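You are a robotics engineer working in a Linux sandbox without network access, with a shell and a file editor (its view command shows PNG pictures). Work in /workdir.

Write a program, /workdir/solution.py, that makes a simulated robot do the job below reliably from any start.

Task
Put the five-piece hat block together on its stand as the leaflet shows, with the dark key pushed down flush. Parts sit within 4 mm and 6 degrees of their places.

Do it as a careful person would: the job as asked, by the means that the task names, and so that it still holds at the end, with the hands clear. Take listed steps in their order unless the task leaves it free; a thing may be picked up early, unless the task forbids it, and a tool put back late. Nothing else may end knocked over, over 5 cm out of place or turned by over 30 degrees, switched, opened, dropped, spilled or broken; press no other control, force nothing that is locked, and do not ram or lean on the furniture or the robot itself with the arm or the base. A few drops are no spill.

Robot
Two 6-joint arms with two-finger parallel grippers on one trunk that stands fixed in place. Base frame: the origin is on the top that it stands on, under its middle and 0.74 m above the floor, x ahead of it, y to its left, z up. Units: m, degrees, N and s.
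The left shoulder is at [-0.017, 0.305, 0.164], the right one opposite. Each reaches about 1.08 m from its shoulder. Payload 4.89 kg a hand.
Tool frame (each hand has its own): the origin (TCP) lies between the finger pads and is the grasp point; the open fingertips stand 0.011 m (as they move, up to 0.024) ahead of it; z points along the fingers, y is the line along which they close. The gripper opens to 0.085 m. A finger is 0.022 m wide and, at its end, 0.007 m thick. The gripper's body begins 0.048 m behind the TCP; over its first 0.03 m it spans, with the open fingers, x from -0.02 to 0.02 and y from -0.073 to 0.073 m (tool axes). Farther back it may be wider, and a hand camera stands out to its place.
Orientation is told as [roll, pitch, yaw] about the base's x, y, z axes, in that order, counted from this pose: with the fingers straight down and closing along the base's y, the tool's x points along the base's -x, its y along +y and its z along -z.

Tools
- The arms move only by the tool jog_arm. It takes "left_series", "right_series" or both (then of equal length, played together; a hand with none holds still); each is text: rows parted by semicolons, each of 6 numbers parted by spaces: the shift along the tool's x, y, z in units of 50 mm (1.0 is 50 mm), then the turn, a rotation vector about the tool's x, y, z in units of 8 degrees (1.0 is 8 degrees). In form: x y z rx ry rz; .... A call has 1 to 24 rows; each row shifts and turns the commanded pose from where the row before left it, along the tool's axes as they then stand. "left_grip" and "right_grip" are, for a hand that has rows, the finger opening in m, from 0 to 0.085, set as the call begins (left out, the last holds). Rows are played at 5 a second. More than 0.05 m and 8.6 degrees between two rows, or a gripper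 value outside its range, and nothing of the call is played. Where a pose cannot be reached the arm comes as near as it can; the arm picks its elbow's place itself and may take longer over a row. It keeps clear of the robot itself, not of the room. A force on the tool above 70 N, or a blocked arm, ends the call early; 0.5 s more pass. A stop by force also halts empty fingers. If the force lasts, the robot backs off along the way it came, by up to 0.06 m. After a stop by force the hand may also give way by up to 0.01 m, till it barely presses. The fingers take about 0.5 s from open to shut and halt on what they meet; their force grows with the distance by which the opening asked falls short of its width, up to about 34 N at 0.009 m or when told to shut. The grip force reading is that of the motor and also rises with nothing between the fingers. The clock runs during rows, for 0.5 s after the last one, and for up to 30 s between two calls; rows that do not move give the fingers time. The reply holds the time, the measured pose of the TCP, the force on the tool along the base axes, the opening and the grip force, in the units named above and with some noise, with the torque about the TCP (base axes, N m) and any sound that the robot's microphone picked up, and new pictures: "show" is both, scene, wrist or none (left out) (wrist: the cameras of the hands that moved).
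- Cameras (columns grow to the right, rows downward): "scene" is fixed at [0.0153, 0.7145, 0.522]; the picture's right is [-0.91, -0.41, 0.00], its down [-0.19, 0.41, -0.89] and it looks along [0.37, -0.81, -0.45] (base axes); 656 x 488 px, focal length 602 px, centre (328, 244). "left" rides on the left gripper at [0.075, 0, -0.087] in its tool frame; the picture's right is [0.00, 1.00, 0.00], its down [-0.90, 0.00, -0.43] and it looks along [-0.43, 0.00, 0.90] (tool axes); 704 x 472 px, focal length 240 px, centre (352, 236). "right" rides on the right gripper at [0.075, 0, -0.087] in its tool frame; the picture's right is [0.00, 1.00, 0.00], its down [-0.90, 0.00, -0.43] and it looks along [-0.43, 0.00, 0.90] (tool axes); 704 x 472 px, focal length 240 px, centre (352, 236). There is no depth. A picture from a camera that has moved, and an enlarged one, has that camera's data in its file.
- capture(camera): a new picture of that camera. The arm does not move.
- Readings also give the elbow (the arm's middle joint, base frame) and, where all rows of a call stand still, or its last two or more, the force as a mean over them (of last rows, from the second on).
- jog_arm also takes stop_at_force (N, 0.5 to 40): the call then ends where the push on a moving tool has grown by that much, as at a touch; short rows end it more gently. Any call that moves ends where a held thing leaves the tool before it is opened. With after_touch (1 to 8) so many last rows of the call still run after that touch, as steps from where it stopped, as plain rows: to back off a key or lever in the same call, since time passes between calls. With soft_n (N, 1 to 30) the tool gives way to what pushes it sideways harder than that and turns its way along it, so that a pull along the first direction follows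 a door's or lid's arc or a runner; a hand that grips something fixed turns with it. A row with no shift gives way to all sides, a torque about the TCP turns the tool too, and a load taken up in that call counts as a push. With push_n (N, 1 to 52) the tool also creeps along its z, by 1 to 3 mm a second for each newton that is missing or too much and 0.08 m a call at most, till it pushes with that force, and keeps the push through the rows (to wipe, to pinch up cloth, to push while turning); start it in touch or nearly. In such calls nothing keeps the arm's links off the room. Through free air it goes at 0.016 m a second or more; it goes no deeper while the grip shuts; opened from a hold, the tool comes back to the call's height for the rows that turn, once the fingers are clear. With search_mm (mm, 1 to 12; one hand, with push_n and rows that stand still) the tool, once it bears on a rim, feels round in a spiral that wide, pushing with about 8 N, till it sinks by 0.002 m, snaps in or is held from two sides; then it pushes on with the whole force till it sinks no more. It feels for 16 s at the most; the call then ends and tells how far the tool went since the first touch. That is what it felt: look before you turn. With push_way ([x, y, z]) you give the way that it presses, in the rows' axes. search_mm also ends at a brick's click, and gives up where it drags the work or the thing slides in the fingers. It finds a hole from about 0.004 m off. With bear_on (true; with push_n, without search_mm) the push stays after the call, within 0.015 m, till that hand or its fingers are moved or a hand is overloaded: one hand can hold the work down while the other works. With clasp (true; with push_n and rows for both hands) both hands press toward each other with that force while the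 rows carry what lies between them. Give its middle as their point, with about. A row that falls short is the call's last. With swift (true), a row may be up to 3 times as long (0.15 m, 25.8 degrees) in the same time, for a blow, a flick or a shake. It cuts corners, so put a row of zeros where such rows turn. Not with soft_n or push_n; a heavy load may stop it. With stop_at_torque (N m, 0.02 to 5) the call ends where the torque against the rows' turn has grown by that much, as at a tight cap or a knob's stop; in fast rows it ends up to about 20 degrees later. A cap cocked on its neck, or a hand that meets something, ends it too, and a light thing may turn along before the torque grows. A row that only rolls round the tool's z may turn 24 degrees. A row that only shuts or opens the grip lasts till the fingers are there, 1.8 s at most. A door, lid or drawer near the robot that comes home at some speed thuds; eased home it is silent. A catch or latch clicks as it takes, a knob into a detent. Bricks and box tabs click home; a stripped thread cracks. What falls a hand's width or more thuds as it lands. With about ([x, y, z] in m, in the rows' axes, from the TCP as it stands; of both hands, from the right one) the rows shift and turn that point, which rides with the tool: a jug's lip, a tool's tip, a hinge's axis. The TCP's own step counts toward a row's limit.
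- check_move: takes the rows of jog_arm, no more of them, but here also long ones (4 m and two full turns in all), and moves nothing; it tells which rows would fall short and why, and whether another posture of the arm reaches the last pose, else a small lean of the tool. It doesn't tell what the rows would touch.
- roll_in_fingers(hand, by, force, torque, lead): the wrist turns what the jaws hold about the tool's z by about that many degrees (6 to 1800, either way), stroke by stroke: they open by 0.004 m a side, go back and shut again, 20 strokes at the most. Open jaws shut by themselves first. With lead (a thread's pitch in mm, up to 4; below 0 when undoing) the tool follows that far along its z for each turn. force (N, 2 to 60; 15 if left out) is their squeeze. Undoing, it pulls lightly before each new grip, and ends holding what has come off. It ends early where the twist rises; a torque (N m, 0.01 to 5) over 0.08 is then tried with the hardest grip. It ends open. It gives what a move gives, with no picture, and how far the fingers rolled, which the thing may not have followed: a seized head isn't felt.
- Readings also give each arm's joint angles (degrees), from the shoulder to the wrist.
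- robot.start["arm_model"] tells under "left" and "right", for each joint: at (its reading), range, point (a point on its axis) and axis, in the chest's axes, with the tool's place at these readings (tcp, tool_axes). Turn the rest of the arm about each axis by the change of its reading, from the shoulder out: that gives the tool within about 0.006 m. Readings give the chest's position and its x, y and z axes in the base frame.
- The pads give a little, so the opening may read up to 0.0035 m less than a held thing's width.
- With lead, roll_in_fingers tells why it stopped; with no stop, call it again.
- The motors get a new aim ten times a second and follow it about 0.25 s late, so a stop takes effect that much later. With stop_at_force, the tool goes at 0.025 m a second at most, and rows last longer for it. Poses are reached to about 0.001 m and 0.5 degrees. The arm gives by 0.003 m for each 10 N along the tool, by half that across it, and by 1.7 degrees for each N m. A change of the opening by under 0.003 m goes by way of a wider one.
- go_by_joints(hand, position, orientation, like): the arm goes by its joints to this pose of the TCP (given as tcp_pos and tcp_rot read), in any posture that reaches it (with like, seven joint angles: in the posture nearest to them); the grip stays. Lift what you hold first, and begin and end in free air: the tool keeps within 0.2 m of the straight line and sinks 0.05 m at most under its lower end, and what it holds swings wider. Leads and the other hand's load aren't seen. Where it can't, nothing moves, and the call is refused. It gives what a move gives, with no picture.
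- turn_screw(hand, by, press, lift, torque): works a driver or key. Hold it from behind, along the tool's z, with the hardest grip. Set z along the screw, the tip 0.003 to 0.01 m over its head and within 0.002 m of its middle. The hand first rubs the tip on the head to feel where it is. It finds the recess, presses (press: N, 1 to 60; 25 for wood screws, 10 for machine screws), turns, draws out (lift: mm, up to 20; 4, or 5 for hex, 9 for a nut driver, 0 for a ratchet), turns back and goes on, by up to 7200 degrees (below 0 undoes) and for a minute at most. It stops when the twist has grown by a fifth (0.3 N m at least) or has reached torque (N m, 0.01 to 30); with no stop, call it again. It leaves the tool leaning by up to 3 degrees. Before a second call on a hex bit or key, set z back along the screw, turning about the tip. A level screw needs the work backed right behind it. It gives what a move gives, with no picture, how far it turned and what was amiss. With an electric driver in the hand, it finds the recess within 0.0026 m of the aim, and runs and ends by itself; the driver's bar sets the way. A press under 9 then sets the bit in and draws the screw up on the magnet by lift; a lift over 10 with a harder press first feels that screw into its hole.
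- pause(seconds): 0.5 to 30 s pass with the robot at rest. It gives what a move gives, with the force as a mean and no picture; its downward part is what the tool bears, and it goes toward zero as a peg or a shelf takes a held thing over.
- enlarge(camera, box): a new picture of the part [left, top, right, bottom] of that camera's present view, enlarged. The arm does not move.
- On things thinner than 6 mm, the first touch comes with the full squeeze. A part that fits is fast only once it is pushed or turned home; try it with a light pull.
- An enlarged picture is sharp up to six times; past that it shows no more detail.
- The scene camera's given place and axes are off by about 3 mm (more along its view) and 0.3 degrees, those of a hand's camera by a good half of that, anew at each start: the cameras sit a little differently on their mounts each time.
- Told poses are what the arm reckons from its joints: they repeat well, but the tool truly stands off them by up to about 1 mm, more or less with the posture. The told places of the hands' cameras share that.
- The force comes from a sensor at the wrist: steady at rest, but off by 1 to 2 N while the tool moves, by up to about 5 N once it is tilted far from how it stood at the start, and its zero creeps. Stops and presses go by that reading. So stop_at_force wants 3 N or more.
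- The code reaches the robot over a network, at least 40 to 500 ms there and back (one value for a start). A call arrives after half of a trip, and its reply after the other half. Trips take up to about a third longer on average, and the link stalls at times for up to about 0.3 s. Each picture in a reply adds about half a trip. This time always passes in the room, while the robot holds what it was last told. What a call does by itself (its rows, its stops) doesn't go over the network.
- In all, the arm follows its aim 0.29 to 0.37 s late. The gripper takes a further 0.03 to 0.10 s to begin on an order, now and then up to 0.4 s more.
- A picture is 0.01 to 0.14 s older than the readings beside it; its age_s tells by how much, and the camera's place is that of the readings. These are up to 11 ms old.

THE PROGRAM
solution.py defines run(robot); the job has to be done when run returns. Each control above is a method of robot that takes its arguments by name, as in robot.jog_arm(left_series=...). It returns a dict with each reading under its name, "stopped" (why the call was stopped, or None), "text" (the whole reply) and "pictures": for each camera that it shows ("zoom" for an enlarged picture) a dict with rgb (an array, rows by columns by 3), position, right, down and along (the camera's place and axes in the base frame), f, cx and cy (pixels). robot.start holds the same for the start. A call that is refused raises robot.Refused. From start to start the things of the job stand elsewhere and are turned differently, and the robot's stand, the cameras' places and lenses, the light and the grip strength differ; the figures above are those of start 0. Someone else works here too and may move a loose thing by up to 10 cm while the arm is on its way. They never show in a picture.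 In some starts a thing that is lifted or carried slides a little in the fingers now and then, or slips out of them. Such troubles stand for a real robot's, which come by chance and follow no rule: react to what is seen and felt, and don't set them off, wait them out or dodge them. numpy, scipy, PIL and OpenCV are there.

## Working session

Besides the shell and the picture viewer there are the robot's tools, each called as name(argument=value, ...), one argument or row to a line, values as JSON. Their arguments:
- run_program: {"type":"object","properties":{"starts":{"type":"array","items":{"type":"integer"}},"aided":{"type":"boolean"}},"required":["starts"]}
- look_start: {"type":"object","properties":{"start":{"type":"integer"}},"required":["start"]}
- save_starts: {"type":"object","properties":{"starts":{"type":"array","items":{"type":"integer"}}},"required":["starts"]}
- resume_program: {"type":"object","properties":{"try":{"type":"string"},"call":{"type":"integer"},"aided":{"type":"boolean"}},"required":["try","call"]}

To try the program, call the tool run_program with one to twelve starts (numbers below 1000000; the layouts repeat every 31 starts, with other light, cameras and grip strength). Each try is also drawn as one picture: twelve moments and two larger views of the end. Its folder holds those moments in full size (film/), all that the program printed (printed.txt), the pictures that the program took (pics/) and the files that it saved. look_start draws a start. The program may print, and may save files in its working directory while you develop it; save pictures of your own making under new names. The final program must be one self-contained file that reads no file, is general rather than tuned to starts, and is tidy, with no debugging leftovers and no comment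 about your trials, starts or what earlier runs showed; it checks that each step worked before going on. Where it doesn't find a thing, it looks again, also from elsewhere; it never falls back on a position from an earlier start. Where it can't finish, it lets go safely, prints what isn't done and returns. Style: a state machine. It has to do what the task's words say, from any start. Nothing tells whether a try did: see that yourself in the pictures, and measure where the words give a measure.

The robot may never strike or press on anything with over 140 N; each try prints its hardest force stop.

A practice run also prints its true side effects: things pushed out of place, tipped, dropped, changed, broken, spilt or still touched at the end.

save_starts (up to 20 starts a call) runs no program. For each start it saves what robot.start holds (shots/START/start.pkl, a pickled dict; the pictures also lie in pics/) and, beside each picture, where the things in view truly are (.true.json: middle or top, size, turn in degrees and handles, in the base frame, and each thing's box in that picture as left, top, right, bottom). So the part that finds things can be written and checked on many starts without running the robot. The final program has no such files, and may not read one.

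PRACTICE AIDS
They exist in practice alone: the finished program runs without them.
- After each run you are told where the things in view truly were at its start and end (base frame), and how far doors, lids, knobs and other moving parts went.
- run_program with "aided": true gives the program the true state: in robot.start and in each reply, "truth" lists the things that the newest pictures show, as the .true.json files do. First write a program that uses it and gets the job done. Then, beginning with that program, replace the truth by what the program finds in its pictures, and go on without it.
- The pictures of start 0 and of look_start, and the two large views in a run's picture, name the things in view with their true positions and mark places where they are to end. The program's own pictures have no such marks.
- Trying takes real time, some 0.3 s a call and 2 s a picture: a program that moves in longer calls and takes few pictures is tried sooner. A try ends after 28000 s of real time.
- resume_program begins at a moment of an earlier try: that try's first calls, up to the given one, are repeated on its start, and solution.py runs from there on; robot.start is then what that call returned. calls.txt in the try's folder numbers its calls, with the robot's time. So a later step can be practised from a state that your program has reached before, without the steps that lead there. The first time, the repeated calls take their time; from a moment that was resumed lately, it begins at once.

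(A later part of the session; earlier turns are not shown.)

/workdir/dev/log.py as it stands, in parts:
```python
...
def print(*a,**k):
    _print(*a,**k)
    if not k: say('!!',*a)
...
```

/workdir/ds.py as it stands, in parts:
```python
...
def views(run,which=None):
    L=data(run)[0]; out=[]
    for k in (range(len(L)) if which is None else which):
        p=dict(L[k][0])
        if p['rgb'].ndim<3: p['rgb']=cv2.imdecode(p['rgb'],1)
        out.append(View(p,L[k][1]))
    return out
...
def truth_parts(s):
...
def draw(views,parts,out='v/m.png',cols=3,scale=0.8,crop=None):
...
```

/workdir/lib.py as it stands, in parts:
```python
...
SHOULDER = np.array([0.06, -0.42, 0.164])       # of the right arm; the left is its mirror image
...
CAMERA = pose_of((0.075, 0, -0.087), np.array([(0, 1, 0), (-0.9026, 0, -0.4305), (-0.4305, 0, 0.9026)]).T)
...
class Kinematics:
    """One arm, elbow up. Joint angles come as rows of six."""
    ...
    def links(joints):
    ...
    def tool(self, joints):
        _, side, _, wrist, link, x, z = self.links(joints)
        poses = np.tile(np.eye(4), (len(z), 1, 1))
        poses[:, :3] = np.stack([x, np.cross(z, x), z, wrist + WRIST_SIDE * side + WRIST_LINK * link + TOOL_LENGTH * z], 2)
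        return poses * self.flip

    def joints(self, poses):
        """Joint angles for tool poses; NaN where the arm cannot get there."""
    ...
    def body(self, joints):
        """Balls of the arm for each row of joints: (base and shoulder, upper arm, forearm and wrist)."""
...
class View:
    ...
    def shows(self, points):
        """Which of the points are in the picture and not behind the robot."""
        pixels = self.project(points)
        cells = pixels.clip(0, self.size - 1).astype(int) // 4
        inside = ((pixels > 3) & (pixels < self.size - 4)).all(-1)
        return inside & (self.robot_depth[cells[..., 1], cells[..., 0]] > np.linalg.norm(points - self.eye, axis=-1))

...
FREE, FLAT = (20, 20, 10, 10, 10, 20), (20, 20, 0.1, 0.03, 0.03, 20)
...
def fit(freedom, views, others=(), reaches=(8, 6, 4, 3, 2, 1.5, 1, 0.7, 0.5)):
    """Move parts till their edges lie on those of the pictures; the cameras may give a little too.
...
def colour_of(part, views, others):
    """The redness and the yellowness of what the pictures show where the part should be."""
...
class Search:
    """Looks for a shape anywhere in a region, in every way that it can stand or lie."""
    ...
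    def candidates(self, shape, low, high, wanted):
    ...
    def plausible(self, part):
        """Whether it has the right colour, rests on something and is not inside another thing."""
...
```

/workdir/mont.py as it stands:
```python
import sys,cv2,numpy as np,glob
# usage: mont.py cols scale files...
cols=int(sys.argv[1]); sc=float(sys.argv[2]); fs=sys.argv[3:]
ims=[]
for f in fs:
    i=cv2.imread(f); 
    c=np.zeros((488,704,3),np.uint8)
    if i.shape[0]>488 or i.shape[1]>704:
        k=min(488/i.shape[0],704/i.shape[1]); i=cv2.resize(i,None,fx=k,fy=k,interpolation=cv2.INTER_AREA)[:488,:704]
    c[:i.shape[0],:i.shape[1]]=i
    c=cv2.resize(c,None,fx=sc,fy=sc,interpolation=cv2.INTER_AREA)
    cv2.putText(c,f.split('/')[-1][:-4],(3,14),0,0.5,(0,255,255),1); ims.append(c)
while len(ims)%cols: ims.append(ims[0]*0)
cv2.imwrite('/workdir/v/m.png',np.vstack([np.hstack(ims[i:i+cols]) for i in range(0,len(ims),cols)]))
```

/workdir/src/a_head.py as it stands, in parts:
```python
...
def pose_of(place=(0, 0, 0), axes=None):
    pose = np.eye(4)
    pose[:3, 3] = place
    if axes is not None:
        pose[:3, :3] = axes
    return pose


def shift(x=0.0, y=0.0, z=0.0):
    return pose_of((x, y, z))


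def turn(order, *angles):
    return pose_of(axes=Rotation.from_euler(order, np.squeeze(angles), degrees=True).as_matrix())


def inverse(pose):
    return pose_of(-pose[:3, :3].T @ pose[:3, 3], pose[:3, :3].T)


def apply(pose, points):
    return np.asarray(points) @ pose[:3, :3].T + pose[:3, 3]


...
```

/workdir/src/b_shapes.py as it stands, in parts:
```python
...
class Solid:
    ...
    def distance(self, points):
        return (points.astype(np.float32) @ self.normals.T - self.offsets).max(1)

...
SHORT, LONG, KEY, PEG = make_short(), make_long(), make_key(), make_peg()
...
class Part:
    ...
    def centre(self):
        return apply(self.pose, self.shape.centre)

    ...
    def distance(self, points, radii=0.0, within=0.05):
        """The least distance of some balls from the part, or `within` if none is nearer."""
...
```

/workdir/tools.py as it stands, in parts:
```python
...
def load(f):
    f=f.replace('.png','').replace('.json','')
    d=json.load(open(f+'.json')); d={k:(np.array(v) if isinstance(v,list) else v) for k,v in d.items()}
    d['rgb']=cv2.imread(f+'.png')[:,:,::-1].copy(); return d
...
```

```bash
cd /workdir && cat > t3.py <<'E'
from ds import *
K=Kinematics('right')
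for s,tcp,shape,pose in ((12,(337.5,-249.8,381.7),KEY,shift(.173,-.273,0)@turn('z',155)),(8,(439.8,-325.9,428.9),SHORT,pose_of((.2167,-.3097,.0125))@turn('xyz',-3.1,7.2,151.5))):
    p=Part(shape,pose); goal=np.array([-10,-20,88,68,90,0])
    print(s)
    for f in sorted(glob.glob(f'runs/010_start{s}/pics/*right.json')):
        j=json.load(open(f)); 
        C=pose_of(j['position'],np.array([j['right'],j['down'],j['along']]).T); C[:3,:3]=Rotation.from_matrix(C[:3,:3]).as_matrix()
        q=K.joints(C@inverse(CAMERA))[0]; Q=np.linspace(q,goal,200); d=np.linalg.norm(K.tool(Q)[:,:3,3]*1000-tcp,axis=1); k=d.argmin()
        r=K.body(Q[k])[0][0]; r0=K.body(q)[0][0]
        print(f[-14:],q.round(),'gap %.0f'%(1000*p.distance(r0[:,:3],r0[:,3],0.1)),'| miss %.0f'%d[k],Q[k].round(),'gap %.0f'%(1000*p.distance(r[:,:3],r[:,3],0.1)))
err=[]
for s in range(31):
    st=pickle.load(open(f'shots/{s}/start.pkl','rb'))
    err.append(np.linalg.norm(K.tool(np.delete(st['right_joint angles'],2))[0,:3,3]-st['right_tcp_pos'])*1000)
print(np.round(err,1))
E
python3 t3.py; ls runs/010_start4/pics | tr '\n' ' '; python3 mont.py 2 1 runs/010_start12/pics/066_right.png runs/010_start12/pics/073_right.png runs/010_start4/film/11_110s.png runs/010_start12/film/11_*.png
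```

```text
12
000_right.json [  3.  -6. 101.  94.  90.   3.] gap 36 | miss 131 [ -6. -16.  92.  76.  90.   1.] gap 20
006_right.json [ 3.  7. 80. 73. 73.  4.] gap 36 | miss 134 [ -7. -14.  86.  69.  86.   1.] gap 18
017_right.json [  3. -39. 115.  70.  81. -22.] gap 36 | miss 42 [ -3. -31. 103.  69.  85. -12.] gap 26
027_right.json [  3.  37.  33.  45.  84. 143.] gap 36 | miss 140 [-10. -20.  88.  68.  90.   0.] gap 13
040_right.json [   3.   16.   73.   60.   70. -140.] gap 36 | miss 132 [ -7. -12.  84.  66.  85. -32.] gap 19
044_right.json [  3.  -5.  90.  75.  95. -81.] gap 36 | miss 126 [ -2. -11.  89.  72.  93. -47.] gap 26
053_right.json [  3. -33. 124.  83.  82. -30.] gap 36 | miss 39 [ -3. -27. 107.  76.  86. -16.] gap 25
057_right.json [  3. -40. 134.  79.  53.  54.] gap 36 | miss 2 [ -5. -28. 106.  72.  76.  20.] gap 22
066_right.json [ -5. -17. 114.  69.  90.  60.] gap 22 | miss 86 [ -8. -18. 101.  68.  90.  30.] gap 18
073_right.json [-5. 21. 82. 63. 70. 14.] gap 22 | miss 134 [ -9. -13.  87.  67.  87.   2.] gap 14
8
000_right.json [  9. -32. 119.  87.  90.   9.] gap 41 | miss 55 [ -8. -21.  92.  70.  90.   1.] gap 17
009_right.json [  9. -15. 101.  84.  78.  11.] gap 41 | miss 42 [ -6. -19.  91.  71.  87.   2.] gap 19
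018_right.json [   9.   26.   53.   51.   82. -127.] gap 41 | miss 34 [ -6. -10.  81.  64.  88. -27.] gap 19
032_right.json [  9. -39. 114.  76.  84. -29.] gap 41 | miss 61 [-10. -20.  88.  68.  90.  -0.] gap 14
040_right.json [  9.  -1.  93.  88. 100. -85.] gap 41 | miss 1 [ -4. -14.  90.  74.  93. -27.] gap 22
045_right.json [ -4. -18. 115.  81.  87.  -1.] gap 22 | miss 44 [ -9. -20.  93.  70.  89.  -0.] gap 15
053_right.json [ -4. -65. 132.  79.  79.  38.] gap 22 | miss 61 [-10. -20.  88.  68.  90.   0.] gap 14
[0.2 0.7 0.2 0.4 0.7 0.5 0.4 0.2 0.9 0.6 0.5 0.2 0.8 0.2 0.8 0.8 0.8 0.6
 0.4 0.5 0.2 0.5 0.6 0.3 0.4 0.3 0.5 0.6 0.7 0.7 1.1]
000_left.json 000_left.png 000_right.json 000_right.png 000_scene.json 000_scene.png 006_left.json 006_left.png 010_right.json 010_right.png 014_left.json 014_left.png 019_right.json 019_right.png 023_left.json 023_left.png 029_right.json 029_right.png 033_right.json 033_right.png 037_left.json 037_left.png 041_left.json 041_left.png 048_zoom.json 048_zoom.png 054_zoom.json 054_zoom.png 055_left.json 055_left.png 
```

View /workdir/v/m.png

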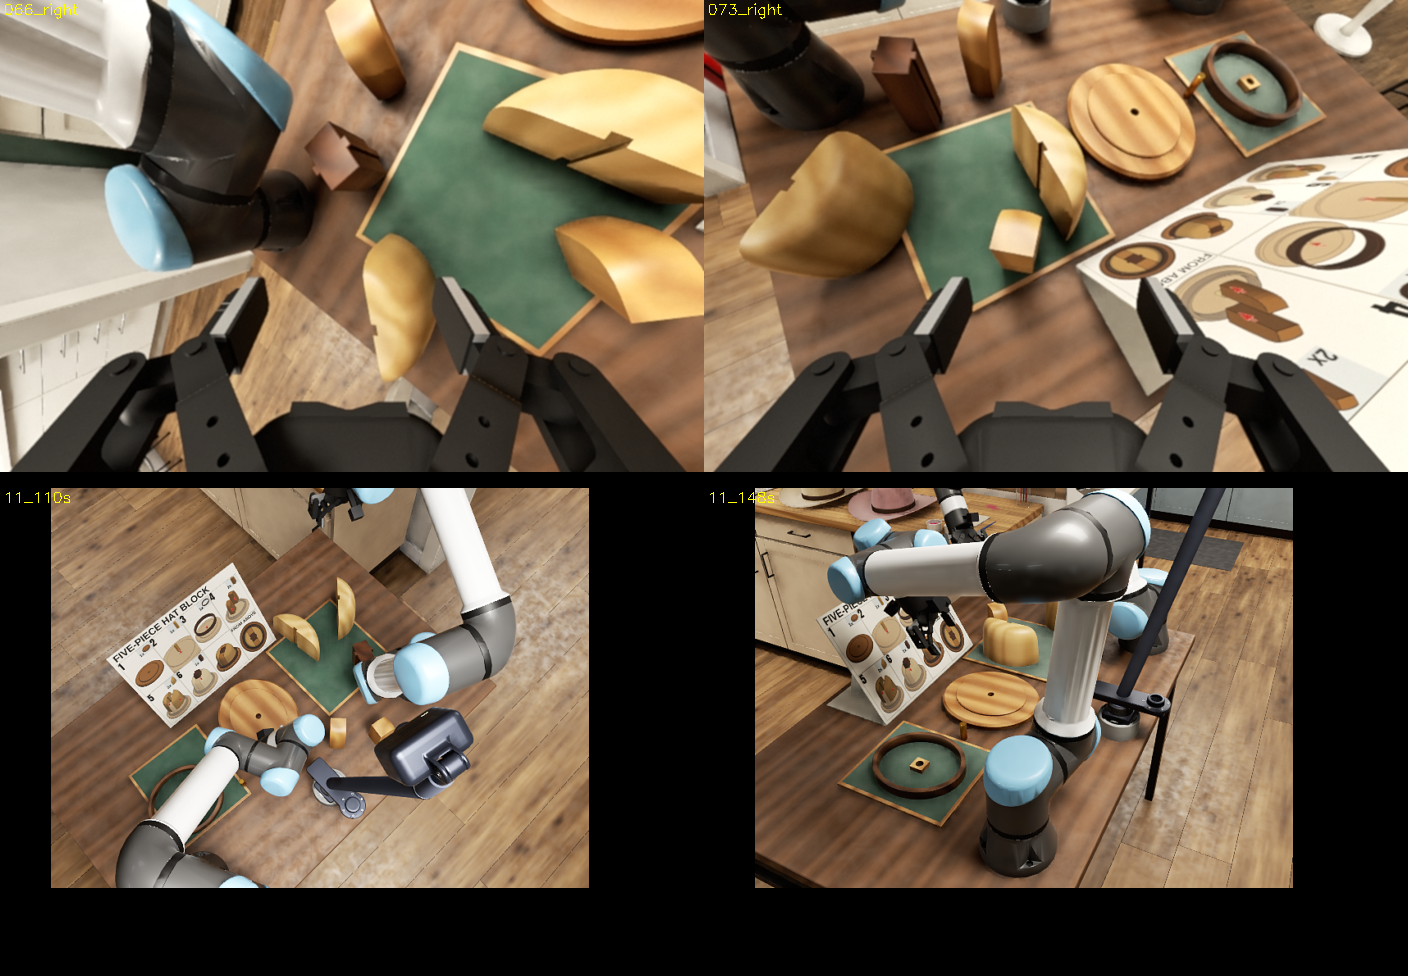

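```bash
cd /workdir && cat > t3.py <<'E'
from ds import *
K=Kinematics('right')
def near(q,p):
    out,side,elbow,*_=K.links(q); out,side=out[0],side[0]
    X=apply(p.pose,p.shape.points)-SHOULDER; L=np.c_[X@side,X@out,X[:,2]]
    d=np.linalg.norm(L-np.c_[L[:,0].clip(0,0.138),0*L[:,1:]],axis=1); k=d.argmin()
    d2=np.linalg.norm(L-np.c_[L[:,0].clip(0,0.158),0*L[:,1:]],axis=1); k2=d2.argmin()
    return '%s q%s d138 %.0f at %s  d158 %.0f at %s'%(p.shape.name[:5],np.round(q[:2]),d[k]*1000,(L[k]*1000).round(),d2[k2]*1000,(L[k2]*1000).round()),d[k]
print('contacts')
print(near([-5,-28,106,72,76,20],Part(KEY,shift(.177,-.273,0)@turn('z',155)))[0])
print(near([-4,-14,90,74,93,-27],Part(SHORT,pose_of((.2187,-.3097,.0125))@turn('xyz',-3.1,7.2,151.5)))[0])
print(near([-20,-20,88,68,90,0],Part(KEY,shift(.202,-.326,.011)@turn('z',157)))[0])
print('starts')
for s in range(31):
    st=pickle.load(open(f'shots/{s}/start.pkl','rb')); q=np.delete(st['right_joint angles'],2)
    for p in truth_parts(s):
        if p.shape in (SHORT,LONG,KEY):
            t,d=near(q,p)
            if d<0.115: print(s,t)
E
python3 t3.py
```

```text
contacts
key q[ -5 -28] d138 87 at [148.  67. -55.]  d158 87 at [148.  67. -55.]
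short q[ -4 -14] d138 85 at [132.  62. -59.]  d158 85 at [132.  62. -59.]
key q[-20 -20] d138 81 at [118.  69. -44.]  d158 81 at [118.  69. -44.]
starts
0 short q[ 0. 15.] d138 109 at [156.  94. -52.]  d158 107 at [156.  94. -52.]
1 short q[-12.   4.] d138 93 at [118.  80. -47.]  d158 93 at [118.  80. -47.]
4 short q[-10.   6.] d138 96 at [182. -61. -60.]  d158 89 at [186. -61. -58.]
4 key q[-10.   6.] d138 93 at [106.  81. -47.]  d158 93 at [106.  81. -47.]
5 short q[ -7. -30.] d138 92 at [208.  25. -54.]  d158 78 at [208.  25. -54.]
8 short q[  9. -32.] d138 109 at [115.  90. -62.]  d158 109 at [115.  90. -62.]
12 key q[ 3. -6.] d138 100 at [138.  83. -55.]  d158 100 at [138.  83. -55.]
14 short q[ 8. -1.] d138 94 at [215.   4. -54.]  d158 79 at [215.   4. -54.]
16 short q[10. -0.] d138 103 at [226.   3. -54.]  d158 87 at [226.   3. -54.]
18 short q[-19. -25.] d138 95 at [165.  78. -46.]  d158 89 at [184.  71. -46.]
21 short q[ 2. -0.] d138 110 at [204.  75. -46.]  d158 99 at [204.  75. -46.]
22 short q[-6.  7.] d138 105 at [225. -21. -56.]  d158 89 at [225. -21. -56.]
23 short q[-11.   2.] d138 104 at [121.  84. -62.]  d158 104 at [121.  84. -62.]
26 long  q[-8. 12.] d138 114 at [127.  98. -59.]  d158 114 at [127.  98. -59.]
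28 short q[-8.  9.] d138 111 at [110. 100. -47.]  d158 111 at [110. 100. -47.]
28 short q[-8.  9.] d138 105 at [188.  80. -46.]  d158 97 at [188.  80. -46.]
29 short q[-14. -20.] d138 103 at [182.  81. -47.]  d158 96 at [184.  80. -46.]
```

```bash
cd /workdir && cat t1.py; cat > t4.py <<'E'
from ds import *
V=views('010_start22',range(25)); T=truth_parts(22); peg=[p for p in T if p.shape is PEG][0]; known=[p for p in T if p is not peg]
sel=[v for v in V if v.shows(peg.centre[None])[0]]
print([V.index(v) for v in sel])
draw(sel[:12],[],cols=4,scale=0.45,crop=np.r_[peg.centre,0.05])
for n in (9,13,25):
    S=Search(V[:n],known)
    for p in S.candidates(PEG,(-.05,-.55),(.7,.55),8)[:4]:
        c=p.centre.copy(); sh,l=fit({p:(FREE,)},V[:n],known)[p]
        print(n,(c*1000).round(),(p.centre*1000).round(),'%.2f %.2f merit %.2f'%(sh,l,sh*l/(l+6*PEG.radius)),np.round(colour_of(p,V[:n],known),2),S.plausible(p),round(p.lowest*1000))
E
python3 t4.py
```

```text
import sys,time
from ds import *
for run in sys.argv[1:]:
  s=int(run.split('start')[1]); V=views(run)[1:]; T=truth(s)
  known=[]; print(run)
  for shape,n in ((LEAFLET,1),(STAND,1),(LONG,2),(PIECE_BOARD,1),(COLLAR_BOARD,1),(COLLAR,1),(SHORT,2),(KEY,1),(PEG,1)):
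    t=time.time(); S=Search(V,known); C=S.candidates(shape,(-0.04,-0.58),(0.72,0.52),6); t1=time.time()-t
    res=[]
    for p,val in C:
        q=fit({p:((20,20,10,10,10,20),)},V,known)[p]
        e=min([(np.linalg.norm(p.centre[:2]-t_['centre'][:2])*1000) for t_ in T if t_['name']==shape.name] or [-1])
        res.append((q[0],p,'%.2f>%.2f/%.1f e%.0f t%.0f z%.0f c%.2f,%.2f'%(val,*q,e,tilt_of(p.pose),p.lowest*1000,*colour_of(p,V,known))))
    res.sort(key=lambda r:-r[0]); got=[]; rest=[]
    for q,p,txt in res:
        if len(got)<n and all(np.linalg.norm(p.centre-o.centre)>0.04 for o in got): got.append(p); rest.append('*'+txt)
        elif all(not p.like(o,0.005,10) for o in got): rest.append(txt)
    print('  %-7s'%shape.name[:7],' | '.join(rest[:n+2]))
    known+=got
[0, 2, 3, 4, 5, 6, 7, 8, 10, 12, 13, 14, 15, 16, 18, 19, 20, 21, 22, 23]
9 [238. 199.  14.] [235. 195.  15.] 0.19 0.72 merit 0.16 [0.4  0.43] True -5
9 [225. 215.   6.] [219. 220.   7.] 0.10 0.65 merit 0.08 [0.41 0.42] True -2
9 [221. 211.   6.] [221. 221.   1.] 0.15 0.42 merit 0.11 [0.44 0.43] False -9
9 [256. 166.  39.] [254. 161.  45.] 0.11 0.73 merit 0.09 [0.46 0.26] False 25
13 [240. 198.  15.] [239. 197.  18.] 0.21 0.88 merit 0.18 [0.4  0.43] True -1
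13 [224. 215.   4.] [222. 223.   2.] 0.15 0.64 merit 0.12 [0.41 0.39] False -7
13 [225. 203.   5.] [221. 199.   3.] 0.15 0.86 merit 0.13 [0.44 0.23] False -8
13 [258. 167.  40.] [255. 161.  46.] 0.11 0.89 merit 0.10 [0.43 0.27] False 26
25 [235. 200.   9.] [231. 196.   9.] 0.22 1.61 merit 0.21 [0.4  0.45] True -7
25 [235. 196.   9.] [231. 196.   7.] 0.29 1.59 merit 0.26 [0.39 0.45] True -2
25 [225. 192.   8.] [228. 194.   8.] 0.24 1.74 merit 0.22 [0.37 0.39] False -3
25 [225. 203.  12.] [223. 201.  15.] 0.12 1.84 merit 0.11 [0.45 0.34] False -5
```

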